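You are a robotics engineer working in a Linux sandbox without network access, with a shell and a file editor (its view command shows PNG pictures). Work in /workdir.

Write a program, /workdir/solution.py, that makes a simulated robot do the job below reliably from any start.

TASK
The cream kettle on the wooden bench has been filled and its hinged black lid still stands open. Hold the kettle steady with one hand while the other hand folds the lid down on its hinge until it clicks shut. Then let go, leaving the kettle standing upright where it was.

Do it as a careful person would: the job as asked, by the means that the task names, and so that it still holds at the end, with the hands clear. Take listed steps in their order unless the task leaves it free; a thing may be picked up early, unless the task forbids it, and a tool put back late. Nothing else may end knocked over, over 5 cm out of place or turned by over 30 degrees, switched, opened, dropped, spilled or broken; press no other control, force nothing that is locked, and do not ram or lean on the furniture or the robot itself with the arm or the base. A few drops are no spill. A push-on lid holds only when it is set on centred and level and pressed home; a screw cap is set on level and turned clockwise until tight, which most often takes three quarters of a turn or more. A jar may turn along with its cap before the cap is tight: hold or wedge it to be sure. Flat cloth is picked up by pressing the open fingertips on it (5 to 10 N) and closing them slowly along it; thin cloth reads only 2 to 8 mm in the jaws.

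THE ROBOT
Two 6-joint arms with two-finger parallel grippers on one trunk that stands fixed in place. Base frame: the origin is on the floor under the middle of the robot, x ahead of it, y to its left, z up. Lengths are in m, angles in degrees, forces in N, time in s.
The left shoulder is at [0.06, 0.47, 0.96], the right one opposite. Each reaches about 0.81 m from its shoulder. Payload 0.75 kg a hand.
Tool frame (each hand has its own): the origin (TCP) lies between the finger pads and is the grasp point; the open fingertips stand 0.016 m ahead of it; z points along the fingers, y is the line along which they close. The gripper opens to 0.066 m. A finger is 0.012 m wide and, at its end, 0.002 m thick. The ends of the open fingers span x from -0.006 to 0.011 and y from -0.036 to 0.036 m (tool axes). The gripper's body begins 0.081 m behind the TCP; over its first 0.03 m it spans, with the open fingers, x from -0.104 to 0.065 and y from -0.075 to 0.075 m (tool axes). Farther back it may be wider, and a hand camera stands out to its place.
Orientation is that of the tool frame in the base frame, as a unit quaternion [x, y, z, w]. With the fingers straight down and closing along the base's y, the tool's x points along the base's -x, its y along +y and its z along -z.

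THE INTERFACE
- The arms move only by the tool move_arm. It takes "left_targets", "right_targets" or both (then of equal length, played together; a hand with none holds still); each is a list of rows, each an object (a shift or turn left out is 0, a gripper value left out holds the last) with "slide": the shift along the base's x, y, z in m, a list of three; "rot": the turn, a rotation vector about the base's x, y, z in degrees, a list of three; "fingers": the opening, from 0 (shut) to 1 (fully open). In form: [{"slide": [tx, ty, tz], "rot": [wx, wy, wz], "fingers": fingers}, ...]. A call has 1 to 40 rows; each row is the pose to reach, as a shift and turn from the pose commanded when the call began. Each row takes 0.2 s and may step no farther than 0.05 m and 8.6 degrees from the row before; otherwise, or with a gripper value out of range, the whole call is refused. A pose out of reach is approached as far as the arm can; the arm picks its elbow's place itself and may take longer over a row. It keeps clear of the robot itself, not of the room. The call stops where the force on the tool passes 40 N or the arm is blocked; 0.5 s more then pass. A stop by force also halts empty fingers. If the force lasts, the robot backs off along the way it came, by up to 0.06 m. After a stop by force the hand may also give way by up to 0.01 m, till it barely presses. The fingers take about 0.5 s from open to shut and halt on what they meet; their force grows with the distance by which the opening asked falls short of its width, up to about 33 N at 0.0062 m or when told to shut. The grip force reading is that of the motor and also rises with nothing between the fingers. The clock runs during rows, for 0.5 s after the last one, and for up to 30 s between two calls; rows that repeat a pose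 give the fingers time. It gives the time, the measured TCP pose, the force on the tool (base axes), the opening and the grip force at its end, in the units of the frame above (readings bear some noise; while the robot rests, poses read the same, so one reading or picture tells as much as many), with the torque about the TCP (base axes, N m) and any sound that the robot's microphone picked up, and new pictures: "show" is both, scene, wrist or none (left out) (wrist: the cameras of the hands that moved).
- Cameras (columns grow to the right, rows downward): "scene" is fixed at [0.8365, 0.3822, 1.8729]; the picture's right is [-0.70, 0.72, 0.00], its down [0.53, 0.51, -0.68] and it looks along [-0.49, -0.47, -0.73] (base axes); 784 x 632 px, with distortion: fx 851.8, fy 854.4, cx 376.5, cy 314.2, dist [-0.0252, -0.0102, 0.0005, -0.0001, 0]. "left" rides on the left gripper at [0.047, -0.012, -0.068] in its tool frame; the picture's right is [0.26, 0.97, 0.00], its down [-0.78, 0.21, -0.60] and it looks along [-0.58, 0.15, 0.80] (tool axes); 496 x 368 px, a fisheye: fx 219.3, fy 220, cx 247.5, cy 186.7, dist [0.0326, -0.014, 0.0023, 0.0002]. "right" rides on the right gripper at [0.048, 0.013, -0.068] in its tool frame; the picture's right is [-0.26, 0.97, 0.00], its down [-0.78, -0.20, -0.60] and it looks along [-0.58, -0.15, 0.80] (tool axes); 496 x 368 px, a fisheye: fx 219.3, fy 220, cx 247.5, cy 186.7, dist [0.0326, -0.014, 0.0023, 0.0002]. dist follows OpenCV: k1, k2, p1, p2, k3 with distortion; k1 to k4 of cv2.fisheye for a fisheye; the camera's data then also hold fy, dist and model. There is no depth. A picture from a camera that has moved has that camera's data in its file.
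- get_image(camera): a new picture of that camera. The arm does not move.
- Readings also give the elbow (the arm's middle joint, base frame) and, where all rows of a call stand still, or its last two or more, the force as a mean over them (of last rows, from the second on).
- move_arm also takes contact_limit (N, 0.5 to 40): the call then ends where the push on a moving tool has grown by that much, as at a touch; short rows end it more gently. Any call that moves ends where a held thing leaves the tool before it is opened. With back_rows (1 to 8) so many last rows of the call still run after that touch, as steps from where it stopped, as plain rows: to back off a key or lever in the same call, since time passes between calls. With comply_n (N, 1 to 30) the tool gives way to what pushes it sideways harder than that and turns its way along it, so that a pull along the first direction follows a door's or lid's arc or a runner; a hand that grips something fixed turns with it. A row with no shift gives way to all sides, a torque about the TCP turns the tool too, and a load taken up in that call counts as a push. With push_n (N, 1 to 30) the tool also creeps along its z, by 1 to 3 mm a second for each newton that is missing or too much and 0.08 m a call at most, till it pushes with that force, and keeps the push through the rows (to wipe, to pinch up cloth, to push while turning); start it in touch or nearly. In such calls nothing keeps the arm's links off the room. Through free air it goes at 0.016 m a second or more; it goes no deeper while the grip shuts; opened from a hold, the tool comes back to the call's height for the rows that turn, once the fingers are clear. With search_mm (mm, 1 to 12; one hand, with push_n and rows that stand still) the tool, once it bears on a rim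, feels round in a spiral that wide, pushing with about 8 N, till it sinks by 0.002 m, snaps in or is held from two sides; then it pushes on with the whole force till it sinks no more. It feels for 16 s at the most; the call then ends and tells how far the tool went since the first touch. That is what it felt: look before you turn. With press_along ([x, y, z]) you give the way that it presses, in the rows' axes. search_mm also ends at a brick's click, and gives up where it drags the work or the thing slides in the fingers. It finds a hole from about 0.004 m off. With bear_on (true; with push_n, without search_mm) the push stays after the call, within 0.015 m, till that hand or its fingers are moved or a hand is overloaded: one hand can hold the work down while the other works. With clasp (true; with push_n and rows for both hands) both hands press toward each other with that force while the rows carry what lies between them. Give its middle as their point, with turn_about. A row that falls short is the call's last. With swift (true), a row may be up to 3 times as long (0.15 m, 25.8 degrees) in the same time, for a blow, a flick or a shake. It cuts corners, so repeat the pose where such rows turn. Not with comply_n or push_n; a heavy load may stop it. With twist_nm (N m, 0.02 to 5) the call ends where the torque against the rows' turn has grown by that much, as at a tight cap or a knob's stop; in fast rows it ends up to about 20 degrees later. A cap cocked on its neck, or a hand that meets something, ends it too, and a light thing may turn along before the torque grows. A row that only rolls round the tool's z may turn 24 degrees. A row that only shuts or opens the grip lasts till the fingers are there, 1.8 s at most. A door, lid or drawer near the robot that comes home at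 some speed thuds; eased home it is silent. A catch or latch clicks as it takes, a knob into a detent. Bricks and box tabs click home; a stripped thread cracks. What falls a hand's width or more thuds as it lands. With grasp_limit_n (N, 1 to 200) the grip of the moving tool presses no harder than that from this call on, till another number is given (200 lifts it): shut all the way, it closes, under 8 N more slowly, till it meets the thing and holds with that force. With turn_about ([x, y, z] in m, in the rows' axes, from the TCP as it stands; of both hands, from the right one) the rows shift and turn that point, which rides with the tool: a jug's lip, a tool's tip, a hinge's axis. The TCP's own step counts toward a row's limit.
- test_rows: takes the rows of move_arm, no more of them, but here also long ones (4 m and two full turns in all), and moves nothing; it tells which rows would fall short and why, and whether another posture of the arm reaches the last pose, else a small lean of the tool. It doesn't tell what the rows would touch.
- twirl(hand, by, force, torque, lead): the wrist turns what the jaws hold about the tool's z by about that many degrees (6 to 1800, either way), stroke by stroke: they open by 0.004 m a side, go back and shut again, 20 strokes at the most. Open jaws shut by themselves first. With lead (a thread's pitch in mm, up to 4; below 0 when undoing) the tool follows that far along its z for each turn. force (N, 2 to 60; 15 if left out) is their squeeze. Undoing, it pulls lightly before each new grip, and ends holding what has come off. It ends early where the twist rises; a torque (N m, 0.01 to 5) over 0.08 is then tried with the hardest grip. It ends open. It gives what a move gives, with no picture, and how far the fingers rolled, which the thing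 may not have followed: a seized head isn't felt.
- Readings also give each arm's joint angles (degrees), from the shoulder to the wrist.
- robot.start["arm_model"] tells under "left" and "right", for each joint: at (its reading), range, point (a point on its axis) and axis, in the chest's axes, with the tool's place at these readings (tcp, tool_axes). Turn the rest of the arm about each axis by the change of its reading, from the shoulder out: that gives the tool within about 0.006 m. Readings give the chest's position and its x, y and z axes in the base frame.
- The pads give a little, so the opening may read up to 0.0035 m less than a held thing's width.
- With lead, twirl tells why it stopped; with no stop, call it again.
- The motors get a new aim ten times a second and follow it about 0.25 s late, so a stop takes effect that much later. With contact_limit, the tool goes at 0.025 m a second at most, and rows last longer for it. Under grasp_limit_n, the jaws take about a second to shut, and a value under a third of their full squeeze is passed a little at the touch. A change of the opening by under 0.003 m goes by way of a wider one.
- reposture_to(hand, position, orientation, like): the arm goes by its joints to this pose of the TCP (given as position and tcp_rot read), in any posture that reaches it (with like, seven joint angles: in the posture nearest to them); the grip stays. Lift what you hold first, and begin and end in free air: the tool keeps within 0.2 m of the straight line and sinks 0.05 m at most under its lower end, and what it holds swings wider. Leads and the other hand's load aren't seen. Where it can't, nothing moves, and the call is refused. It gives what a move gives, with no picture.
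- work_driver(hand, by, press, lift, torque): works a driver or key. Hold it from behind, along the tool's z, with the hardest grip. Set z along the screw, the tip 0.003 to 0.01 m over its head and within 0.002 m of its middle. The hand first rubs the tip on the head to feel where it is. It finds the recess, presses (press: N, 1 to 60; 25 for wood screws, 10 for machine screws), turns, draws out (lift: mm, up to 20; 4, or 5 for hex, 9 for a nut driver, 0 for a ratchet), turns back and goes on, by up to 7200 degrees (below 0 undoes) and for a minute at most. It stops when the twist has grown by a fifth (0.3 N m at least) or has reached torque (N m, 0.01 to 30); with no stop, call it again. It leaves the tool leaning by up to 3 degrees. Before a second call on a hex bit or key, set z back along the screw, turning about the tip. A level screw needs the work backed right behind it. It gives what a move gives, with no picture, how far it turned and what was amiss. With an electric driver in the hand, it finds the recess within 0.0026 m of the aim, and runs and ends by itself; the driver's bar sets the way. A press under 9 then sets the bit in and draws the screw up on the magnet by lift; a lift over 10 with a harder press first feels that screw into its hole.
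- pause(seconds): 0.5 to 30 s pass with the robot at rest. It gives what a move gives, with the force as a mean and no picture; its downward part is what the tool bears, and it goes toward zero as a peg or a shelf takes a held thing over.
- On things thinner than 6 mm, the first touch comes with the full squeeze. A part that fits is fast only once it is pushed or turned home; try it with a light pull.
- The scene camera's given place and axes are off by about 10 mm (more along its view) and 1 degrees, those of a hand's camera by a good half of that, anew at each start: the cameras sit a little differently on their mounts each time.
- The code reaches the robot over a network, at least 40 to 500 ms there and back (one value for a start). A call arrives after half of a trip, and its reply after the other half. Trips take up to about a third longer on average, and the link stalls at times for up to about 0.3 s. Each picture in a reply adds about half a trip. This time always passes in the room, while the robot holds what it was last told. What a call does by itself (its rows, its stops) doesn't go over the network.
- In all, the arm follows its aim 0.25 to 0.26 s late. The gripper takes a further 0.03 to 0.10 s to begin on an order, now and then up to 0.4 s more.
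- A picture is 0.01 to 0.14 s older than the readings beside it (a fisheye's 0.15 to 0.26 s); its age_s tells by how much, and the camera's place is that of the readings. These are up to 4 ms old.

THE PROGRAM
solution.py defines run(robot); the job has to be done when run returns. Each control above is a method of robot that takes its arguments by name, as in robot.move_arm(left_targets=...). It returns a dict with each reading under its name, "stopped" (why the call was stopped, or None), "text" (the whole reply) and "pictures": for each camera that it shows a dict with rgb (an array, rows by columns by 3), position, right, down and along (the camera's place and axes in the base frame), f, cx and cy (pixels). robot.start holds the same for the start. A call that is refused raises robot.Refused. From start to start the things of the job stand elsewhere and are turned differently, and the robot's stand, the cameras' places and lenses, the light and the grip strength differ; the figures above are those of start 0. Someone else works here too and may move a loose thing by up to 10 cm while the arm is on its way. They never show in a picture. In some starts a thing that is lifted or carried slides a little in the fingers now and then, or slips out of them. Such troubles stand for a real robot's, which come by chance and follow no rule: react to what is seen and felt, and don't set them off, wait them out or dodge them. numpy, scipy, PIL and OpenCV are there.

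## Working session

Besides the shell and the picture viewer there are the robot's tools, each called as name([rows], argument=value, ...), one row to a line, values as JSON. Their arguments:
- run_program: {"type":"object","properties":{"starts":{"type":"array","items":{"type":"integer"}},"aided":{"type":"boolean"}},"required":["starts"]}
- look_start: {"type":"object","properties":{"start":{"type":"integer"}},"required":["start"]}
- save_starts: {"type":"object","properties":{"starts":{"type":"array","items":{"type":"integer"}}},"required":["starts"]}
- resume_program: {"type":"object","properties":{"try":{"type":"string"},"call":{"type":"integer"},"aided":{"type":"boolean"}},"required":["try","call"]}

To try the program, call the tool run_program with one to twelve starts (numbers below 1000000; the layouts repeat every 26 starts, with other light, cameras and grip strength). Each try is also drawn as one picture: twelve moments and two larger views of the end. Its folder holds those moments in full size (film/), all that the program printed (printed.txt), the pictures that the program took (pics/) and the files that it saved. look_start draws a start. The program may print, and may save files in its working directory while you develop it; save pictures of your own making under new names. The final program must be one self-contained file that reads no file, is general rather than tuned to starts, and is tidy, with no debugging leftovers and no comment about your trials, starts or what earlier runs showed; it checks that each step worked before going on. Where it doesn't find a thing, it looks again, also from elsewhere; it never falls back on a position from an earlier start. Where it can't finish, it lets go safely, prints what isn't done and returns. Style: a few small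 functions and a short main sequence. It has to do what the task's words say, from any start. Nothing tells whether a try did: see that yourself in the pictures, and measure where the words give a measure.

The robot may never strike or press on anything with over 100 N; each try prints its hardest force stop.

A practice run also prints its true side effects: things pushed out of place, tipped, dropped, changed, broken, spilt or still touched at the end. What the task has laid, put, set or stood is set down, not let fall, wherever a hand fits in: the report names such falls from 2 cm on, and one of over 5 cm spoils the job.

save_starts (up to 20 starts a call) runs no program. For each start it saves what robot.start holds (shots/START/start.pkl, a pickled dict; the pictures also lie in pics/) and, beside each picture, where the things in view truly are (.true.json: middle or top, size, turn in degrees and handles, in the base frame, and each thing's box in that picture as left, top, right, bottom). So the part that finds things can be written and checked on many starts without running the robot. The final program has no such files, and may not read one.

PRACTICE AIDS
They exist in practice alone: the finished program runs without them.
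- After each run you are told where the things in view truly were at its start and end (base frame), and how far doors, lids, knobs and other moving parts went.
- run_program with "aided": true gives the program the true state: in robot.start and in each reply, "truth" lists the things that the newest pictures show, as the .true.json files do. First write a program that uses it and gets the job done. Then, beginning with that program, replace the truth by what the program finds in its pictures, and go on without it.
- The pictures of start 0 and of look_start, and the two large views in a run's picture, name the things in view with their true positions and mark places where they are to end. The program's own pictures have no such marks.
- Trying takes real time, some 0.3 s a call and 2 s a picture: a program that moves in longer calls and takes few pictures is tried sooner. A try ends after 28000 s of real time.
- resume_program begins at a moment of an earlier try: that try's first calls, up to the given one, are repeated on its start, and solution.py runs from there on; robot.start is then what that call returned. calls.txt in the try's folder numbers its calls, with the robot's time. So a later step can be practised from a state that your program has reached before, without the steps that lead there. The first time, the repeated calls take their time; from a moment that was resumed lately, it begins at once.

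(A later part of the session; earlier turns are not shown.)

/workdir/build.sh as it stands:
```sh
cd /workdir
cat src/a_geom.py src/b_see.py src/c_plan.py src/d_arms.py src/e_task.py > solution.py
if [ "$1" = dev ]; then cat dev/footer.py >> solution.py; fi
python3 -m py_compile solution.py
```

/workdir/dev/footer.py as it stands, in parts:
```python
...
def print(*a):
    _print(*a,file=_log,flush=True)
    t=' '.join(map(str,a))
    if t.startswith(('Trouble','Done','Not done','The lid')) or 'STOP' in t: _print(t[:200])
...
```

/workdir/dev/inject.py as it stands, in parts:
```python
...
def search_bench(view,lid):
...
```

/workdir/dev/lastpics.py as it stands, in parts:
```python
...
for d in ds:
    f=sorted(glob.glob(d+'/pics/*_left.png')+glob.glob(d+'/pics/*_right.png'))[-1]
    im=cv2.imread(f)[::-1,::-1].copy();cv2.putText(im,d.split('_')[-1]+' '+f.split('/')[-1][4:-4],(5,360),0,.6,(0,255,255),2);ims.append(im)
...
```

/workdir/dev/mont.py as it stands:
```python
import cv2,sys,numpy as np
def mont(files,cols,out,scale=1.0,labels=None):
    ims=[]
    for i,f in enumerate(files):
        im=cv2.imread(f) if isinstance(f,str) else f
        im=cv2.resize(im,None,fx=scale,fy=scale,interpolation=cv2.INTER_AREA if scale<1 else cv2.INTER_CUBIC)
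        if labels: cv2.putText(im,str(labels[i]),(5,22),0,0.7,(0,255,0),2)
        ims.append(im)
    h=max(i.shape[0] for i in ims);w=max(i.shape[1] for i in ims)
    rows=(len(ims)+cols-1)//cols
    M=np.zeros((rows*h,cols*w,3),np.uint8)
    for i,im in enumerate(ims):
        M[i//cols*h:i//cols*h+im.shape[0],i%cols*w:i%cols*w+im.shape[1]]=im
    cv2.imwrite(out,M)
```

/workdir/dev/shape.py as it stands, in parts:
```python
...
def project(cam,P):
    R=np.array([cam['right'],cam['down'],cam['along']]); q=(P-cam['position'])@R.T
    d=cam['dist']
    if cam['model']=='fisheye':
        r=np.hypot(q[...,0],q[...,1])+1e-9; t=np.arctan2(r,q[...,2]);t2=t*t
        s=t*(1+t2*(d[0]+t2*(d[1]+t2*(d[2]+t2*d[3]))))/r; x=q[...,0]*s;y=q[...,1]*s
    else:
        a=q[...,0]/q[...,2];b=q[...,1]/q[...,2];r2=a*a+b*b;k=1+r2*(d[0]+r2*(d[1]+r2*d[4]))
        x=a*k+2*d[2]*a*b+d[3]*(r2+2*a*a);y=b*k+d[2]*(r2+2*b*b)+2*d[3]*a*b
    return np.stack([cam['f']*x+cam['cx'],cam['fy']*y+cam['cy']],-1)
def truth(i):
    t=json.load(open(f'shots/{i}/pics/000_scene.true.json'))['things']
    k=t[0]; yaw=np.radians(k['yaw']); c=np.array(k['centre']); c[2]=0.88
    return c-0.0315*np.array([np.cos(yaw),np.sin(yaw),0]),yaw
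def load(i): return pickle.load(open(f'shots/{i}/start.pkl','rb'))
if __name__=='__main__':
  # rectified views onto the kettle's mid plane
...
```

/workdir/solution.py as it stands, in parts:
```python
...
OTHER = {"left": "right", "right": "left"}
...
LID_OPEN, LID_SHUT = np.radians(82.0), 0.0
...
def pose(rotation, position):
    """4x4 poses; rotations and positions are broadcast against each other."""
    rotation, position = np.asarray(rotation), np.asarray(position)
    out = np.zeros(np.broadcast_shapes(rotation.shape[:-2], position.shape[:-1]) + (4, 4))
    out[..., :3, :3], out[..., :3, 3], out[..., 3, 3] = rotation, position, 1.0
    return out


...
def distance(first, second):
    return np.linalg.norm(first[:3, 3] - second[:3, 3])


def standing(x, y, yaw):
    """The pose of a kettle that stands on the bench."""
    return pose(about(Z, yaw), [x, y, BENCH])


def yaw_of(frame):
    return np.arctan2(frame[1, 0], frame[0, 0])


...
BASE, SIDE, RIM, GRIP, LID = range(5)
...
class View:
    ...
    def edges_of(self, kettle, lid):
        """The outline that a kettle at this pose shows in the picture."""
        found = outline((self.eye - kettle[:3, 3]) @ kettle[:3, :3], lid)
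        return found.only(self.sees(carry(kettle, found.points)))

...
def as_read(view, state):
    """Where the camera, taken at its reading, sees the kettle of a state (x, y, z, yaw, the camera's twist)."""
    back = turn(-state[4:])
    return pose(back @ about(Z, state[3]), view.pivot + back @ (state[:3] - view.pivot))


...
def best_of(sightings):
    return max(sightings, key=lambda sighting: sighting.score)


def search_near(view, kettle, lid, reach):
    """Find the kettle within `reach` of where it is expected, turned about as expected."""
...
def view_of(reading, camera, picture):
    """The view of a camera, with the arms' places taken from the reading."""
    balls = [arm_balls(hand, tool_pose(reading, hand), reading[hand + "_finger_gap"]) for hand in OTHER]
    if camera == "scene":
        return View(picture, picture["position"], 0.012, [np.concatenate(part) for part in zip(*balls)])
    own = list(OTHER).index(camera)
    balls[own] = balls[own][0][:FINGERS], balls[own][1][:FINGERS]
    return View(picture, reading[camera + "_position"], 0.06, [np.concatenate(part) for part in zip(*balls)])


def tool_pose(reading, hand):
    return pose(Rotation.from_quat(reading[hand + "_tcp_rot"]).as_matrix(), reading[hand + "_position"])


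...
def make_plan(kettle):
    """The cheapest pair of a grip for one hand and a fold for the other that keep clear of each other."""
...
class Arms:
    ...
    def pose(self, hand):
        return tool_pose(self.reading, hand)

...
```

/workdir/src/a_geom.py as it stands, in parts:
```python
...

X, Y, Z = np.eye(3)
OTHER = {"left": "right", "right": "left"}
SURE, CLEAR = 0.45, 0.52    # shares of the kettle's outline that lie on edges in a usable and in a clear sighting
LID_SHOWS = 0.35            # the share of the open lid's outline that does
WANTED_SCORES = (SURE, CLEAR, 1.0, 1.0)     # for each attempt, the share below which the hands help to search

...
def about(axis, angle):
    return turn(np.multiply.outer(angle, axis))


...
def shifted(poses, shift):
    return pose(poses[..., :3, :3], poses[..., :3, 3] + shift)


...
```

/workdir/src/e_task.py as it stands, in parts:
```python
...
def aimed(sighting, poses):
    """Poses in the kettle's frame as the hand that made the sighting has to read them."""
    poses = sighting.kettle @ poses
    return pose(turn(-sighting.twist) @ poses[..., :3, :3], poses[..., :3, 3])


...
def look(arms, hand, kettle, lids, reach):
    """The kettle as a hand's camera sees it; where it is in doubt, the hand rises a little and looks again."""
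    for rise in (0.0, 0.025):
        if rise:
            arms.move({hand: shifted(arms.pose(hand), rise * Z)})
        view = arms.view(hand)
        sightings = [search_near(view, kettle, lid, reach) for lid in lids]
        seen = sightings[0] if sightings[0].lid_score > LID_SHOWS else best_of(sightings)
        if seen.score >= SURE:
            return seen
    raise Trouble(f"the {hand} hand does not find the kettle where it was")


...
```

View /workdir/dev/m1.png

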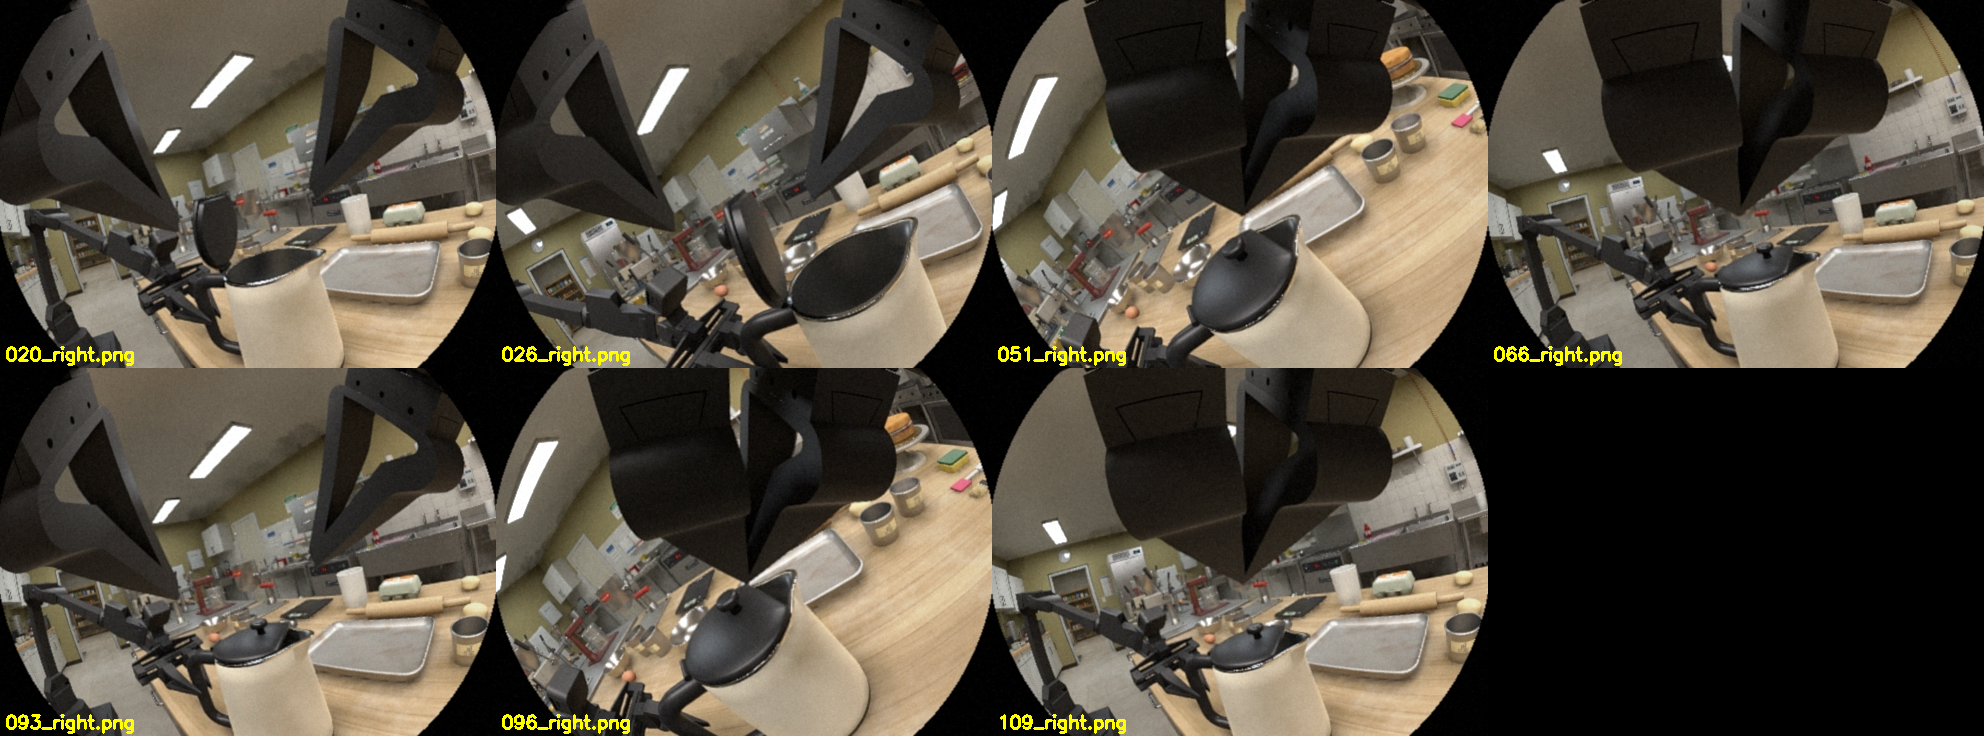

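```bash
cd /workdir && cat > dev/tlid.py <<'EOF'
import sys,glob,pickle,os,json
sys.path.insert(0,'/workdir');sys.path.insert(0,'/workdir/dev')
from solution import *
from shape import truth,load
from multiprocessing import Pool
cv2.setNumThreads(1)
def pic(path):
    p=json.load(open(path[:-4]+'.json'));p={k:np.array(v) if isinstance(v,list) else v for k,v in p.items()}
    p['rgb']=cv2.imread(path)[...,::-1].copy();return p
def cam(p): return pose(np.array([p['right'],p['down'],p['along']]).T,p['position'])
def one(d):
    n=int(d.split('start')[1]);st=load(n%26);o,yaw=truth(n%26);K=standing(o[0],o[1],yaw);plan=make_plan(K)
    fs=sorted(glob.glob(d+'/pics/*_left.png')+glob.glob(d+'/pics/*_right.png'))[2:]
    h=fs[-1].split('_')[-1][:-4];fs=[f for f in fs if h in f.split('/')[-1]]
    mount=np.linalg.inv(tool_pose(st,h))@cam(pic(d+f'/pics/000_{h}.png'));out=[]
    for f,gap,state in [(fs[0],.066,'open'),(fs[3],0,'shut')]+([(fs[4],.066,'shut'),(fs[6],0,'shut')] if len(fs)>4 else []):
        p=pic(f);r=dict(st)
        for hh,T,g in[(h,cam(p)@np.linalg.inv(mount),gap)]+([(OTHER[h],K@plan.reach[-1],.02)] if plan.folder==h else []):
            r[hh+'_position']=T[:3,3];r[hh+'_tcp_rot']=Rotation.from_matrix(T[:3,:3]).as_quat();r[hh+'_finger_gap']=g
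        v=view_of(r,h,p);S=[search_near(v,K,l,.07) for l in(LID_OPEN,LID_SHUT)]
        cnt=[int((v.edges_of(as_read(v,np.r_[s.kettle[:3,3],yaw_of(s.kettle),s.twist]),s.lid).parts==LID).sum()) for s in S]
        out.append((state,n,f.split('/')[-1],[round(float(x),2) for s in S for x in(s.score,s.lid_score)],cnt,round(distance(S[0].kettle,S[1].kettle)*1000)))
    return out
if __name__=='__main__':
    R=sum(Pool(2).map(one,sorted(glob.glob('/workdir/runs/01[89]*')+glob.glob('/workdir/runs/020*'))),[])
    for r in sorted(R,key=lambda r:(r[0],r[3][0]-r[3][2])): print(*r,f'diff={r[3][0]-r[3][2]:+.2f}')
EOF
OMP_NUM_THREADS=1 python3 dev/tlid.py
```

```text
multiprocessing.pool.RemoteTraceback: 
"""
Traceback (most recent call last):
  File "/workdir/dev/tlid.py", line 16, in one
    for f,gap,state in [(fs[0],.066,'open'),(fs[3],0,'shut')]+([(fs[4],.066,'shut'),(fs[6],0,'shut')] if len(fs)>4 else []):
                                                                                     ~~^^^
IndexError: list index out of range
"""

The above exception was the direct cause of the following exception:

Traceback (most recent call last):
  File "/workdir/dev/tlid.py", line 25, in <module>
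    R=sum(Pool(2).map(one,sorted(glob.glob('/workdir/runs/01[89]*')+glob.glob('/workdir/runs/020*'))),[])
          ~~~~~~~~~~~^^^^^^^^^^^^^^^^^^^^^^^^^^^^^^^^^^^^^^^^^^^^^^^^^^^^^^^^^^^^^^^^^^^^^^^^^^^^^^^^
IndexError: list index out of range
```

```bash
cd /workdir && for d in runs/01[89]* runs/020*; do n=$(ls $d/pics/*.png | wc -l); [ $n -ne 13 ] && echo $d $(ls $d/pics/*.png | xargs -n1 basename | tail -n +4); done; sed -i "s/(fs\[3\],0,'shut')\]/(fs[3],0,'shut')]*1/; s/if len(fs)>4 else \[\]/if len(fs)>6 else [(fs[4],0,'shut')] if len(fs)>4 else []/" dev/tlid.py; OMP_NUM_THREADS=1 python3 dev/tlid.py
```

```text
runs/019_start147 001_scene.png 004_scene.png 005_right.png 009_right.png 011_right.png 017_left.png 025_left.png 050_left.png 065_left.png 067_left.png 079_scene.png
runs/020_start250001 001_scene.png 004_scene.png 005_left.png 011_left.png 014_left.png 020_right.png 026_right.png 051_right.png 066_right.png 077_scene.png 080_scene.png 081_left.png 085_left.png 088_left.png 093_right.png 096_right.png 109_right.png 119_scene.png
open 154 021_left.png [0.61, 0.42, 0.55, 0.15] [52, 29] 2 diff=+0.06
open 390017 019_left.png [0.64, 0.64, 0.55, 0.28] [46, 27] 8 diff=+0.09
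open 144 017_right.png [0.72, 0.69, 0.61, 0.16] [54, 38] 4 diff=+0.11
open 147 017_left.png [0.61, 0.62, 0.5, 0.23] [41, 27] 6 diff=+0.11
open 149 018_right.png [0.7, 0.63, 0.59, 0.14] [52, 36] 5 diff=+0.11
open 150 018_right.png [0.68, 0.61, 0.57, 0.17] [53, 37] 7 diff=+0.11
open 138 018_left.png [0.65, 0.67, 0.53, 0.02] [41, 27] 4 diff=+0.12
open 148 018_right.png [0.7, 0.63, 0.58, 0.08] [52, 35] 4 diff=+0.12
open 155 018_right.png [0.72, 0.69, 0.6, 0.18] [53, 29] 15 diff=+0.12
open 834567 019_right.png [0.71, 0.6, 0.59, 0.04] [54, 36] 3 diff=+0.12
open 999983 018_right.png [0.76, 0.61, 0.64, 0.09] [56, 45] 2 diff=+0.12
open 136 018_right.png [0.71, 0.7, 0.58, 0.06] [52, 28] 3 diff=+0.13
open 132 019_right.png [0.7, 0.78, 0.56, 0.05] [50, 27] 5 diff=+0.14
open 134 017_right.png [0.7, 0.62, 0.56, 0.03] [51, 37] 2 diff=+0.14
open 678901 018_left.png [0.69, 0.83, 0.55, 0.36] [50, 29] 15 diff=+0.14
open 153 018_right.png [0.71, 0.67, 0.57, 0.1] [55, 38] 3 diff=+0.14
open 512345 020_left.png [0.7, 0.81, 0.55, 0.09] [50, 26] 2 diff=+0.15
open 135 019_left.png [0.65, 0.56, 0.5, 0.18] [57, 37] 4 diff=+0.15
open 146 019_right.png [0.74, 0.79, 0.59, 0.14] [50, 28] 1 diff=+0.15
open 250001 020_right.png [0.66, 0.65, 0.51, 0.57] [50, 27] 8 diff=+0.15
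open 130 018_left.png [0.7, 0.7, 0.54, 0.06] [60, 36] 4 diff=+0.16
open 131 017_left.png [0.71, 0.71, 0.55, 0.05] [50, 27] 1 diff=+0.16
open 140 020_left.png [0.7, 0.71, 0.54, 0.08] [60, 38] 5 diff=+0.16
open 142 018_left.png [0.7, 0.75, 0.54, 0.08] [48, 28] 3 diff=+0.16
open 145 021_left.png [0.69, 0.77, 0.53, 0.12] [50, 27] 1 diff=+0.16
open 20483 018_right.png [0.71, 0.83, 0.55, 0.18] [36, 27] 3 diff=+0.16
open 77777 019_right.png [0.69, 0.75, 0.53, 0.08] [50, 27] 0 diff=+0.16
open 137 018_left.png [0.68, 0.64, 0.52, 0.05] [50, 28] 3 diff=+0.16
open 141 018_right.png [0.66, 0.75, 0.5, 0.56] [42, 30] 41 diff=+0.16
open 143 017_right.png [0.72, 0.85, 0.55, 0.12] [50, 27] 6 diff=+0.17
open 139 020_right.png [0.67, 0.83, 0.5, 0.17] [37, 29] 4 diff=+0.17
open 133 018_right.png [0.7, 0.77, 0.52, 0.01] [50, 26] 4 diff=+0.18
open 151 017_right.png [0.7, 0.82, 0.52, 0.14] [33, 28] 3 diff=+0.18
open 152 018_left.png [0.71, 0.79, 0.53, 0.01] [50, 27] 4 diff=+0.18
open 4711 018_left.png [0.64, 0.68, 0.45, 0.12] [52, 37] 4 diff=+0.19
open 131313 021_right.png [0.67, 0.83, 0.48, 0.19] [48, 31] 2 diff=+0.19
shut 132 071_right.png [0.47, 0.01, 0.67, 0.64] [24, 27] 20 diff=-0.20
shut 143 065_right.png [0.41, 0.03, 0.61, 0.57] [30, 30] 24 diff=-0.20
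shut 146 068_right.png [0.46, 0.05, 0.66, 0.6] [28, 29] 8 diff=-0.20
shut 145 069_left.png [0.43, 0.19, 0.62, 0.6] [27, 27] 24 diff=-0.19
shut 131313 069_right.png [0.38, 0.05, 0.56, 0.58] [31, 31] 23 diff=-0.18
shut 151 067_right.png [0.41, 0.02, 0.59, 0.46] [24, 28] 15 diff=-0.18
shut 250001 093_right.png [0.44, 0.21, 0.61, 0.53] [48, 27] 20 diff=-0.17
shut 512345 065_left.png [0.44, 0.1, 0.6, 0.57] [27, 28] 13 diff=-0.16
shut 137 068_left.png [0.46, 0.1, 0.61, 0.58] [32, 28] 14 diff=-0.15
shut 139 066_right.png [0.43, 0.07, 0.58, 0.55] [24, 30] 15 diff=-0.15
shut 141 064_right.png [0.42, 0.14, 0.56, 0.54] [47, 27] 7 diff=-0.14
shut 131 065_left.png [0.51, 0.09, 0.65, 0.47] [26, 25] 1 diff=-0.14
shut 142 061_left.png [0.45, 0.0, 0.59, 0.41] [25, 28] 8 diff=-0.14
shut 20483 065_right.png [0.46, 0.12, 0.6, 0.5] [25, 27] 0 diff=-0.14
shut 250001 066_right.png [0.44, 0.19, 0.58, 0.4] [28, 27] 16 diff=-0.14
shut 678901 063_left.png [0.45, 0.11, 0.59, 0.39] [36, 29] 4 diff=-0.14
shut 77777 067_right.png [0.45, 0.1, 0.59, 0.42] [28, 28] 8 diff=-0.14
shut 135 067_left.png [0.48, 0.06, 0.61, 0.51] [46, 38] 17 diff=-0.13
shut 149 064_right.png [0.5, 0.05, 0.63, 0.43] [29, 36] 2 diff=-0.13
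shut 147 067_left.png [0.44, 0.22, 0.56, 0.55] [27, 31] 16 diff=-0.12
shut 148 062_right.png [0.52, 0.05, 0.64, 0.42] [33, 35] 2 diff=-0.12
shut 150 060_right.png [0.51, 0.02, 0.63, 0.4] [25, 36] 2 diff=-0.12
shut 155 059_right.png [0.52, 0.2, 0.64, 0.45] [30, 28] 13 diff=-0.12
shut 834567 067_right.png [0.52, 0.0, 0.64, 0.37] [38, 37] 14 diff=-0.12
shut 133 062_right.png [0.45, 0.13, 0.56, 0.25] [24, 27] 12 diff=-0.11
shut 136 066_right.png [0.49, 0.23, 0.6, 0.39] [41, 28] 16 diff=-0.11
shut 250001 109_right.png [0.49, 0.28, 0.6, 0.46] [48, 28] 11 diff=-0.11
shut 390017 066_left.png [0.45, 0.15, 0.55, 0.32] [29, 27] 3 diff=-0.10
shut 134 061_right.png [0.47, 0.04, 0.57, 0.29] [30, 36] 1 diff=-0.10
shut 138 062_left.png [0.48, 0.05, 0.58, 0.31] [23, 27] 1 diff=-0.10
shut 140 062_left.png [0.49, 0.17, 0.59, 0.35] [36, 38] 4 diff=-0.10
shut 4711 065_left.png [0.44, 0.07, 0.53, 0.5] [34, 37] 15 diff=-0.09
shut 130 063_left.png [0.52, 0.32, 0.61, 0.44] [21, 38] 11 diff=-0.09
shut 152 064_left.png [0.49, 0.12, 0.57, 0.25] [21, 27] 0 diff=-0.08
shut 154 064_left.png [0.48, 0.13, 0.54, 0.2] [27, 35] 3 diff=-0.06
shut 153 066_right.png [0.55, 0.07, 0.61, 0.27] [23, 38] 2 diff=-0.06
shut 144 065_right.png [0.6, 0.05, 0.65, 0.27] [17, 25] 1 diff=-0.05
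shut 147 065_left.png [0.46, 0.38, 0.51, 0.29] [27, 27] 5 diff=-0.05
shut 999983 062_right.png [0.65, 0.01, 0.68, 0.38] [8, 37] 6 diff=-0.03
```

```bash
cd /workdir && python3 - <<'EOF'
s=open('dev/tlid.py').read()
a=s.index("        v=view_of(r,h,p);S=");b=s.index("    return out")
s=s[:a]+'''        v=view_of(r,h,p);rng=np.random.default_rng(n);ref=search_near(v,K,LID_OPEN if state=='open' else LID_SHUT,.07).kettle
        for _ in range(10 if n in(147,250001) else 4):
            G=shifted(ref@pose(about(Z,rng.normal()*.03),[0,0,0]),rng.normal(size=3)*[.015,.015,.008])
            S=[search_near(v,G,l,.07) for l in(LID_OPEN,LID_SHUT)]
            out.append((state,n,f.split('/')[-1],[round(float(x),2) for s in S for x in(s.score,s.lid_score)]))
'''+s[b:s.index("    for r in sorted(R")]+'''    pickle.dump(R,open('/tmp/lid.pkl','wb'))
'''
open('dev/tlid2.py','w').write(s)
EOF
OMP_NUM_THREADS=1 python3 dev/tlid2.py; python3 - <<'EOF'
import pickle,numpy as np
R=pickle.load(open('/tmp/lid.pkl','rb'))
for st in('open','shut'):
    L=[r for r in R if r[0]==st];A=np.array([r[3] for r in L])
    old=(A[:,1]>.35)|(A[:,0]>A[:,2]);print(st,len(L),'old rule says open',old.sum(),[(r[1],r[2],r[3]) for r,o in zip(L,old) if o!=(st=='open')])
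    for w in(0,.15,.25,.4):
        m=A[:,0]-A[:,2]+w*(A[:,1]-A[:,3]);print('  w',w,np.sort(m)[:5].round(2) if st=='open' else np.sort(m)[-5:].round(2))
    print('  right score min',np.sort(A[:,0 if st=='open' else 2])[:5])
EOF
```

```text
open 156 old rule says open 156 []
  w 0 [0.04 0.06 0.06 0.07 0.08]
  w 0.15 [0.07 0.1  0.1  0.11 0.13]
  w 0.25 [0.09 0.13 0.13 0.13 0.16]
  w 0.4 [0.12 0.17 0.17 0.17 0.18]
  right score min [0.6 0.6 0.6 0.6 0.6]
shut 186 old rule says open 10 [(147, '065_left.png', [0.45, 0.39, 0.51, 0.29]), (147, '065_left.png', [0.44, 0.4, 0.51, 0.29]), (147, '065_left.png', [0.44, 0.4, 0.51, 0.28]), (147, '065_left.png', [0.44, 0.4, 0.51, 0.29]), (147, '065_left.png', [0.44, 0.4, 0.5, 0.28]), (147, '065_left.png', [0.45, 0.4, 0.52, 0.31]), (147, '065_left.png', [0.44, 0.4, 0.51, 0.29]), (147, '065_left.png', [0.44, 0.4, 0.52, 0.26]), (147, '065_left.png', [0.44, 0.4, 0.51, 0.29]), (147, '065_left.png', [0.44, 0.4, 0.51, 0.29])]
  w 0 [-0.05 -0.03 -0.03 -0.03 -0.03]
  w 0.15 [-0.05 -0.05 -0.05 -0.04 -0.04]
  w 0.25 [-0.04 -0.04 -0.04 -0.03 -0.03]
  w 0.4 [-0.03 -0.02 -0.02 -0.02 -0.01]
  right score min [0.5  0.51 0.51 0.51 0.51]
```

```bash
cd /workdir && cp solution.py dev/solution_v1.py && python3 - <<'EOF'
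p='src/e_task.py'; s=open(p).read()
old='''        sightings = [search_near(view, kettle, lid, reach) for lid in lids]
        seen = sightings[0] if sightings[0].lid_score > LID_SHOWS else best_of(sightings)
'''
assert old in s
s=s.replace(old,'''        seen = max((search_near(view, kettle, lid, reach) for lid in lids),
                   key=lambda sighting: sighting.score + 0.2 * sighting.lid_score)
''')
open(p,'w').write(s)
p='src/a_geom.py'; s=open(p).read()
s=s.replace('''LID_SHOWS = 0.35            # the share of the open lid's outline that does
''','').replace("X, Y, Z = np.eye(3)","Y, Z = np.eye(3)[1:]")
open(p,'w').write(s)
EOF
sh build.sh dev && grep -n "LID_SHOWS\|\bX\b" solution.py; echo built
```

```text
built
```

run_program(starts=[250001,147], aided=true)

```text
start 250001: the program ran to its end; ended at 98 s after 64 calls; force stops 0; side effects: none; picture: runs/021_start250001/film.png
truly, at the start (base frame, m): kettle middle [0.448, 0.049, 0.978], turned 125.0 degrees; kettle lid middle [0.435, 0.066, 1.136], turned to 81.8 degrees (shut 0.0, open 82.0)
truly, at the end (base frame, m): kettle middle [0.451, 0.048, 0.978], turned 123.0 degrees; kettle lid middle [0.466, 0.024, 1.079], turned to -0.0 degrees (shut 0.0, open 82.0)
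truly, parts that move: kettle lid turns from 0 (shut) to 82 (open) degrees: 81.8 at the start, -0 to 81.8 on the way, -0 at the end; kettle switch turns from 0 (shut) to 14 (open) degrees: 0 at the start, 0 to 0 on the way, 0 at the end; bakers bench drawer slides from 0 (shut) to 352 (open) mm: 0 at the start, 0 to 0 on the way, 0 at the end
The lid is shut and the kettle stands where it was.

start 147: the program ran to its end; ended at 95 s after 62 calls; force stops 0; side effects: none; picture: runs/021_start147/film.png
truly, at the start (base frame, m): kettle middle [0.413, -0.07, 0.978], turned -124.0 degrees; kettle lid middle [0.401, -0.088, 1.136], turned to 81.8 degrees (shut 0.0, open 82.0); pastry brush middle [0.62, -0.565, 0.885], turned 90.0 degrees; egg middle [0.62, 0.64, 0.901], turned 110.0 degrees; egg middle [0.595, 0.25, 0.901], turned 110.0 degrees
truly, at the end (base frame, m): kettle middle [0.415, -0.07, 0.978], turned -123.0 degrees; kettle lid middle [0.431, -0.047, 1.079], turned to -0.0 degrees (shut 0.0, open 82.0); pastry brush middle [0.62, -0.565, 0.885], turned 90.0 degrees
truly, parts that move: kettle lid turns from 0 (shut) to 82 (open) degrees: 81.8 at the start, -0 to 81.8 on the way, -0 at the end; kettle switch turns from 0 (shut) to 14 (open) degrees: 0 at the start, 0 to 0 on the way, 0 at the end; bakers bench drawer slides from 0 (shut) to 352 (open) mm: 0 at the start, 0 to 0 on the way, 0 at the end
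The lid is shut and the kettle stands where it was.
```

```bash
cd /workdir && python3 dev/brief.py 021
```

```text
021_start147 s.67/.68 s.68/.68 s.68/.69 r.63/.61 r.63/.54 r.64/.59 l.61/.64 l.47s l.56/.52 l.53s l.43/.27 l.52s s.72s 
    lid 82 79 53 44 36 27 18 21 18 -0 Fmax=28 emax=18 tilt=0 grip=['0.018'] [] ['click@fold_lid.c'] The lid is shut and the kettle
021_start250001 s.66/.55 s.68/.59 s.66/.58 l.63/.77 l.63/.68 l.58/.51 r.66/.70 r.52s r.68/.63 r.63s r.44/.15 r.58s s.69s 
    lid 82 78 49 41 33 24 16 18 17 -0 Fmax=27 emax=16 tilt=0 grip=['0.0198'] [] ['click@fold_lid.c'] The lid is shut and the kettle
```

```bash
cd /workdir && sh build.sh && cat > dev/t250.py <<'EOF'
import sys;sys.path.insert(0,'/workdir/dev')
from tlid import *
d='/workdir/runs/020_start250001/pics/';st=load(250001%26)
M={h:np.linalg.inv(tool_pose(st,h))@cam(pic(d+f'000_{h}.png')) for h in OTHER}
def rd(T,gaps):
    r=dict(st)
    for h in T: r[h+'_position']=T[h][:3,3];r[h+'_tcp_rot']=Rotation.from_matrix(T[h][:3,:3]).as_quat();r[h+'_finger_gap']=gaps[h]
    return r
def tool(n,h): return cam(pic(d+f'{n}_{h}.png'))@np.linalg.inv(M[h])
def sh(t,s): print(t,s.kettle[:3,3].round(3),np.degrees(yaw_of(s.kettle)).round(1),round(s.score,2),round(s.lid_score,2))
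s=search_bench(view_of(st,'scene',pic(d+'001_scene.png')),LID_OPEN);K=s.kettle;sh('scene',s);plan=make_plan(K);k=K
for n,re_ in(('005',.07),('011',.025),('014',.02)):
    s=search_near(view_of(rd({'left':tool(n,'left'),'right':tool('020','right')},{'left':plan.reach_gap,'right':.066}),'left',pic(d+n+'_left.png')),k,LID_OPEN,re_);k=s.kettle
H=aimed(s,plan.reach[-1])
def V(n,g): return view_of(rd({'left':H,'right':tool(n,'right')},{'left':.02,'right':g}),'right',pic(d+n+'_right.png'))
s=search_near(V('020',.066),K,LID_OPEN,.07);sh('020',s);s=search_near(V('026',.066),s.kettle,LID_OPEN,.03);sh('026',s)
v=V('066',0)
for l in(LID_OPEN,LID_SHUT): sh('066',search_near(v,s.kettle,l,.07))
rng=np.random.default_rng(0);A=[]
for _ in range(60):
    G=shifted(s.kettle@pose(about(Z,rng.normal()*.005),[0,0,0]),rng.normal(size=3)*.003)
    A.append([x for l in(LID_OPEN,LID_SHUT) for q in[search_near(v,G,l,.07)] for x in(q.score,q.lid_score)])
A=np.array(A);old=(A[:,1]>.35)|(A[:,0]>A[:,2]);new=A[:,0]+.2*A[:,1]>A[:,2]+.2*A[:,3]
print('old',old.sum(),'new',new.sum(),A[old].round(2),A.min(0).round(2),A.max(0).round(2))
EOF
OMP_NUM_THREADS=1 python3 dev/t250.py
```

```text
scene [0.461 0.024 0.885] 124.0 0.66 0.55
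020 [0.467 0.028 0.874] 124.5 0.65 0.65
026 [0.468 0.032 0.876] 124.6 0.65 0.58
066 [0.479 0.047 0.878] 125.0 0.46 0.41
066 [0.469 0.038 0.882] 124.7 0.58 0.39
old 2 new 0 [[0.46 0.42 0.58 0.4 ]
 [0.45 0.41 0.55 0.36]] [0.43 0.14 0.55 0.35] [0.47 0.42 0.58 0.4 ]
```

```bash
cd /workdir && sh build.sh && md5sum solution.py && grep -c "development\|inject\|truth" solution.py; awk 'length>120' solution.py; diff dev/solution_v1.py solution.py
```

```text
555c6b6c146c2aca10407b6db6c86c3d  solution.py
0
10c10
< X, Y, Z = np.eye(3)
---
> Y, Z = np.eye(3)[1:]
13d12
< LID_SHOWS = 0.35            # the share of the open lid's outline that does
716,717c715,716
<         sightings = [search_near(view, kettle, lid, reach) for lid in lids]
<         seen = sightings[0] if sightings[0].lid_score > LID_SHOWS else best_of(sightings)
---
>         seen = max((search_near(view, kettle, lid, reach) for lid in lids),
>                    key=lambda sighting: sighting.score + 0.2 * sighting.lid_score)
```

run_program(starts=[1040,2081,3122,4163,5204,6245,7286,8327,9368,10409,11450,12491])

```text
start 1040: the program ran to its end; ended at 100 s after 58 calls; force stops 0; side effects: none; picture: runs/022_start1040/film.png
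truly, at the start (base frame, m): kettle middle [0.466, -0.013, 0.978], turned -176.0 degrees; kettle lid middle [0.444, -0.015, 1.136], turned to 81.8 degrees (shut 0.0, open 82.0)
truly, at the end (base frame, m): kettle middle [0.466, -0.012, 0.978], turned -177.0 degrees; kettle lid middle [0.494, -0.011, 1.079], turned to -0.0 degrees (shut 0.0, open 82.0)
truly, parts that move: kettle lid turns from 0 (shut) to 82 (open) degrees: 81.8 at the start, -0 to 81.8 on the way, -0 at the end; kettle switch turns from 0 (shut) to 14 (open) degrees: 0 at the start, 0 to 0 on the way, 0 at the end; bakers bench drawer slides from 0 (shut) to 352 (open) mm: 0 at the start, 0 to 0 on the way, 0 at the end
The lid is shut and the kettle stands where it was.

start 2081: the program ran to its end; ended at 110 s after 63 calls; force stops 0; side effects: none; picture: runs/022_start2081/film.png
truly, at the start (base frame, m): kettle middle [0.536, -0.003, 0.978], turned -89.0 degrees; kettle lid middle [0.537, -0.025, 1.136], turned to 81.8 degrees (shut 0.0, open 82.0)
truly, at the end (base frame, m): kettle middle [0.537, -0.003, 0.978], turned -88.0 degrees; kettle lid middle [0.536, 0.025, 1.079], turned to -0.0 degrees (shut 0.0, open 82.0)
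truly, parts that move: kettle lid turns from 0 (shut) to 82 (open) degrees: 81.8 at the start, -0 to 81.8 on the way, -0 at the end; kettle switch turns from 0 (shut) to 14 (open) degrees: 0 at the start, 0 to 0 on the way, 0 at the end; bakers bench drawer slides from 0 (shut) to 352 (open) mm: 0 at the start, 0 to 0 on the way, 0 at the end
The lid is shut and the kettle stands where it was.

start 3122: the program ran to its end; ended at 99 s after 61 calls; force stops 0; side effects: none; picture: runs/022_start3122/film.png
truly, at the start (base frame, m): kettle middle [0.388, 0.018, 0.978], turned 78.0 degrees; kettle lid middle [0.392, 0.039, 1.136], turned to 81.8 degrees (shut 0.0, open 82.0); egg middle [0.595, 0.35, 0.901], turned 110.0 degrees; pastry brush middle [0.62, -0.465, 0.885], turned 90.0 degrees
truly, at the end (base frame, m): kettle middle [0.388, 0.018, 0.978], turned 78.0 degrees; kettle lid middle [0.382, -0.01, 1.079], turned to -0.0 degrees (shut 0.0, open 82.0); egg middle [0.595, 0.35, 0.901], turned 110.0 degrees; pastry brush middle [0.62, -0.465, 0.885], turned 90.0 degrees
truly, parts that move: kettle lid turns from 0 (shut) to 82 (open) degrees: 81.8 at the start, -0 to 81.8 on the way, -0 at the end; kettle switch turns from 0 (shut) to 14 (open) degrees: 0 at the start, 0 to 0 on the way, 0 at the end; bakers bench drawer slides from 0 (shut) to 352 (open) mm: 0 at the start, 0 to 0 on the way, 0 at the end
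The lid is shut and the kettle stands where it was.

start 4163: the program ran to its end; ended at 101 s after 59 calls; force stops 0; side effects: none; picture: runs/022_start4163/film.png
truly, at the start (base frame, m): kettle middle [0.461, 0.023, 0.978], turned 20.0 degrees; kettle lid middle [0.482, 0.031, 1.136], turned to 81.8 degrees (shut 0.0, open 82.0)
truly, at the end (base frame, m): kettle middle [0.464, 0.023, 0.978], turned 19.0 degrees; kettle lid middle [0.438, 0.015, 1.079], turned to -0.0 degrees (shut 0.0, open 82.0)
truly, parts that move: kettle lid turns from 0 (shut) to 82 (open) degrees: 81.8 at the start, -0 to 82 on the way, -0 at the end; kettle switch turns from 0 (shut) to 14 (open) degrees: 0 at the start, 0 to 0 on the way, 0 at the end; bakers bench drawer slides from 0 (shut) to 352 (open) mm: 0 at the start, 0 to 0 on the way, 0 at the end
The lid is shut and the kettle stands where it was.

start 5204: the program ran to its end; ended at 92 s after 61 calls; force stops 0; side effects: none; picture: runs/022_start5204/film.png
truly, at the start (base frame, m): kettle middle [0.469, 0.084, 0.978], turned 146.0 degrees; kettle lid middle [0.451, 0.096, 1.136], turned to 81.8 degrees (shut 0.0, open 82.0); kettle switch middle [0.504, 0.177, 0.902], turned to 0.0 degrees (shut 0.0, open 14.0)
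truly, at the end (base frame, m): kettle middle [0.469, 0.081, 0.978], turned 146.0 degrees; kettle lid middle [0.492, 0.066, 1.079], turned to -0.0 degrees (shut 0.0, open 82.0); kettle switch middle [0.503, 0.175, 0.902], turned to 0.0 degrees (shut 0.0, open 14.0)
truly, parts that move: kettle lid turns from 0 (shut) to 82 (open) degrees: 81.8 at the start, -0 to 81.9 on the way, -0 at the end; kettle switch turns from 0 (shut) to 14 (open) degrees: 0 at the start, 0 to 0 on the way, 0 at the end; bakers bench drawer slides from 0 (shut) to 352 (open) mm: 0 at the start, 0 to 0 on the way, 0 at the end
The lid is shut and the kettle stands where it was.

start 6245: the program ran to its end; ended at 96 s after 60 calls; force stops 0; side effects: none; picture: runs/022_start6245/film.png
truly, at the start (base frame, m): kettle middle [0.444, -0.014, 0.978], turned -110.0 degrees; kettle lid middle [0.438, -0.034, 1.136], turned to 81.8 degrees (shut 0.0, open 82.0); egg middle [0.595, 0.35, 0.901], turned 110.0 degrees; pastry brush middle [0.62, -0.465, 0.885], turned 90.0 degrees
truly, at the end (base frame, m): kettle middle [0.447, -0.014, 0.978], turned -108.0 degrees; kettle lid middle [0.456, 0.013, 1.079], turned to -0.0 degrees (shut 0.0, open 82.0); egg middle [0.595, 0.35, 0.901], turned 110.0 degrees; pastry brush middle [0.62, -0.465, 0.885], turned 90.0 degrees
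truly, parts that move: kettle lid turns from 0 (shut) to 82 (open) degrees: 81.8 at the start, -0 to 81.9 on the way, -0 at the end; kettle switch turns from 0 (shut) to 14 (open) degrees: 0 at the start, 0 to 0 on the way, 0 at the end; bakers bench drawer slides from 0 (shut) to 352 (open) mm: 0 at the start, 0 to 0 on the way, 0 at the end
The lid is shut and the kettle stands where it was.

start 7286: the program ran to its end; ended at 98 s after 61 calls; force stops 0; side effects: none; picture: runs/022_start7286/film.png
truly, at the start (base frame, m): kettle middle [0.458, -0.07, 0.978], turned 140.0 degrees; kettle lid middle [0.441, -0.056, 1.136], turned to 81.8 degrees (shut 0.0, open 82.0)
truly, at the end (base frame, m): kettle middle [0.458, -0.071, 0.978], turned 141.0 degrees; kettle lid middle [0.479, -0.09, 1.079], turned to -0.0 degrees (shut 0.0, open 82.0)
truly, parts that move: kettle lid turns from 0 (shut) to 82 (open) degrees: 81.8 at the start, -0 to 81.9 on the way, -0 at the end; kettle switch turns from 0 (shut) to 14 (open) degrees: 0 at the start, 0 to 0 on the way, 0 at the end; bakers bench drawer slides from 0 (shut) to 352 (open) mm: 0 at the start, 0 to 0 on the way, 0 at the end
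The lid is shut and the kettle stands where it was.

start 8327: the program ran to its end; ended at 96 s after 60 calls; force stops 0; side effects: none; picture: runs/022_start8327/film.png
truly, at the start (base frame, m): kettle middle [0.521, 0.098, 0.978], turned -114.0 degrees; kettle lid middle [0.513, 0.078, 1.136], turned to 81.8 degrees (shut 0.0, open 82.0)
truly, at the end (base frame, m): kettle middle [0.523, 0.099, 0.978], turned -113.0 degrees; kettle lid middle [0.534, 0.124, 1.079], turned to -0.0 degrees (shut 0.0, open 82.0)
truly, parts that move: kettle lid turns from 0 (shut) to 82 (open) degrees: 81.8 at the start, -0 to 81.9 on the way, -0 at the end; kettle switch turns from 0 (shut) to 14 (open) degrees: 0 at the start, 0 to 0 on the way, 0 at the end; bakers bench drawer slides from 0 (shut) to 352 (open) mm: 0 at the start, 0 to 0 on the way, 0 at the end
The lid is shut and the kettle stands where it was.

start 9368: the program ran to its end; ended at 102 s after 61 calls; force stops 0; side effects: none; picture: runs/022_start9368/film.png
truly, at the start (base frame, m): kettle middle [0.478, 0.059, 0.978], turned -90.0 degrees; kettle lid middle [0.478, 0.037, 1.136], turned to 81.8 degrees (shut 0.0, open 82.0); pastry brush middle [0.62, -0.515, 0.885], turned 90.0 degrees; egg middle [0.595, 0.3, 0.901], turned 110.0 degrees
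truly, at the end (base frame, m): kettle middle [0.476, 0.058, 0.978], turned -92.0 degrees; kettle lid middle [0.477, 0.086, 1.079], turned to -0.0 degrees (shut 0.0, open 82.0); egg middle [0.595, 0.3, 0.901], turned 110.0 degrees; pastry brush middle [0.62, -0.515, 0.885], turned 90.0 degrees
truly, parts that move: kettle lid turns from 0 (shut) to 82 (open) degrees: 81.8 at the start, -0 to 81.8 on the way, -0 at the end; kettle switch turns from 0 (shut) to 14 (open) degrees: 0 at the start, 0 to 0 on the way, 0 at the end; bakers bench drawer slides from 0 (shut) to 352 (open) mm: 0 at the start, 0 to 0 on the way, 0 at the end
The lid is shut and the kettle stands where it was.

start 10409: the program ran to its end; ended at 118 s after 66 calls; force stops 0; side effects: none; picture: runs/022_start10409/film.png
truly, at the start (base frame, m): kettle middle [0.388, -0.018, 0.978], turned 59.0 degrees; kettle lid middle [0.399, 0.001, 1.136], turned to 81.8 degrees (shut 0.0, open 82.0); pastry brush middle [0.62, -0.565, 0.885], turned 90.0 degrees; egg middle [0.62, 0.64, 0.901], turned 110.0 degrees
truly, at the end (base frame, m): kettle middle [0.386, -0.016, 0.978], turned 61.0 degrees; kettle lid middle [0.372, -0.041, 1.079], turned to -0.0 degrees (shut 0.0, open 82.0); pastry brush middle [0.62, -0.565, 0.885], turned 90.0 degrees; egg middle [0.62, 0.64, 0.901], turned 110.0 degrees
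truly, parts that move: kettle lid turns from 0 (shut) to 82 (open) degrees: 81.8 at the start, -0 to 81.8 on the way, -0 at the end; kettle switch turns from 0 (shut) to 14 (open) degrees: 0 at the start, 0 to 0 on the way, 0 at the end; bakers bench drawer slides from 0 (shut) to 352 (open) mm: 0 at the start, 0 to 0 on the way, 0 at the end
The lid is shut and the kettle stands where it was.

start 11450: the program ran to its end; ended at 104 s after 58 calls; force stops 0; side effects: none; picture: runs/022_start11450/film.png
truly, at the start (base frame, m): kettle middle [0.389, -0.152, 0.978], turned -168.0 degrees; kettle lid middle [0.368, -0.157, 1.136], turned to 81.8 degrees (shut 0.0, open 82.0); pastry brush middle [0.62, -0.565, 0.885], turned 90.0 degrees; egg middle [0.62, 0.64, 0.901], turned 110.0 degrees; egg middle [0.595, 0.25, 0.901], turned 110.0 degrees
truly, at the end (base frame, m): kettle middle [0.388, -0.15, 0.978], turned -171.0 degrees; kettle lid middle [0.416, -0.146, 1.079], turned to -0.0 degrees (shut 0.0, open 82.0); pastry brush middle [0.62, -0.565, 0.885], turned 90.0 degrees
truly, parts that move: kettle lid turns from 0 (shut) to 82 (open) degrees: 81.8 at the start, -0 to 81.9 on the way, -0 at the end; kettle switch turns from 0 (shut) to 14 (open) degrees: 0 at the start, 0 to 0 on the way, 0 at the end; bakers bench drawer slides from 0 (shut) to 352 (open) mm: 0 at the start, 0 to 0 on the way, 0 at the end
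The lid is shut and the kettle stands where it was.

start 12491: the program ran to its end; ended at 104 s after 60 calls; force stops 0; side effects: none; picture: runs/022_start12491/film.png
truly, at the start (base frame, m): kettle middle [0.448, 0.049, 0.978], turned 125.0 degrees; kettle lid middle [0.435, 0.066, 1.136], turned to 81.8 degrees (shut 0.0, open 82.0)
truly, at the end (base frame, m): kettle middle [0.451, 0.048, 0.978], turned 123.0 degrees; kettle lid middle [0.466, 0.024, 1.079], turned to -0.0 degrees (shut 0.0, open 82.0)
truly, parts that move: kettle lid turns from 0 (shut) to 82 (open) degrees: 81.8 at the start, -0 to 81.8 on the way, -0 at the end; kettle switch turns from 0 (shut) to 14 (open) degrees: 0 at the start, 0 to 0 on the way, 0 at the end; bakers bench drawer slides from 0 (shut) to 352 (open) mm: 0 at the start, 0 to 0 on the way, 0 at the end
The lid is shut and the kettle stands where it was.
```

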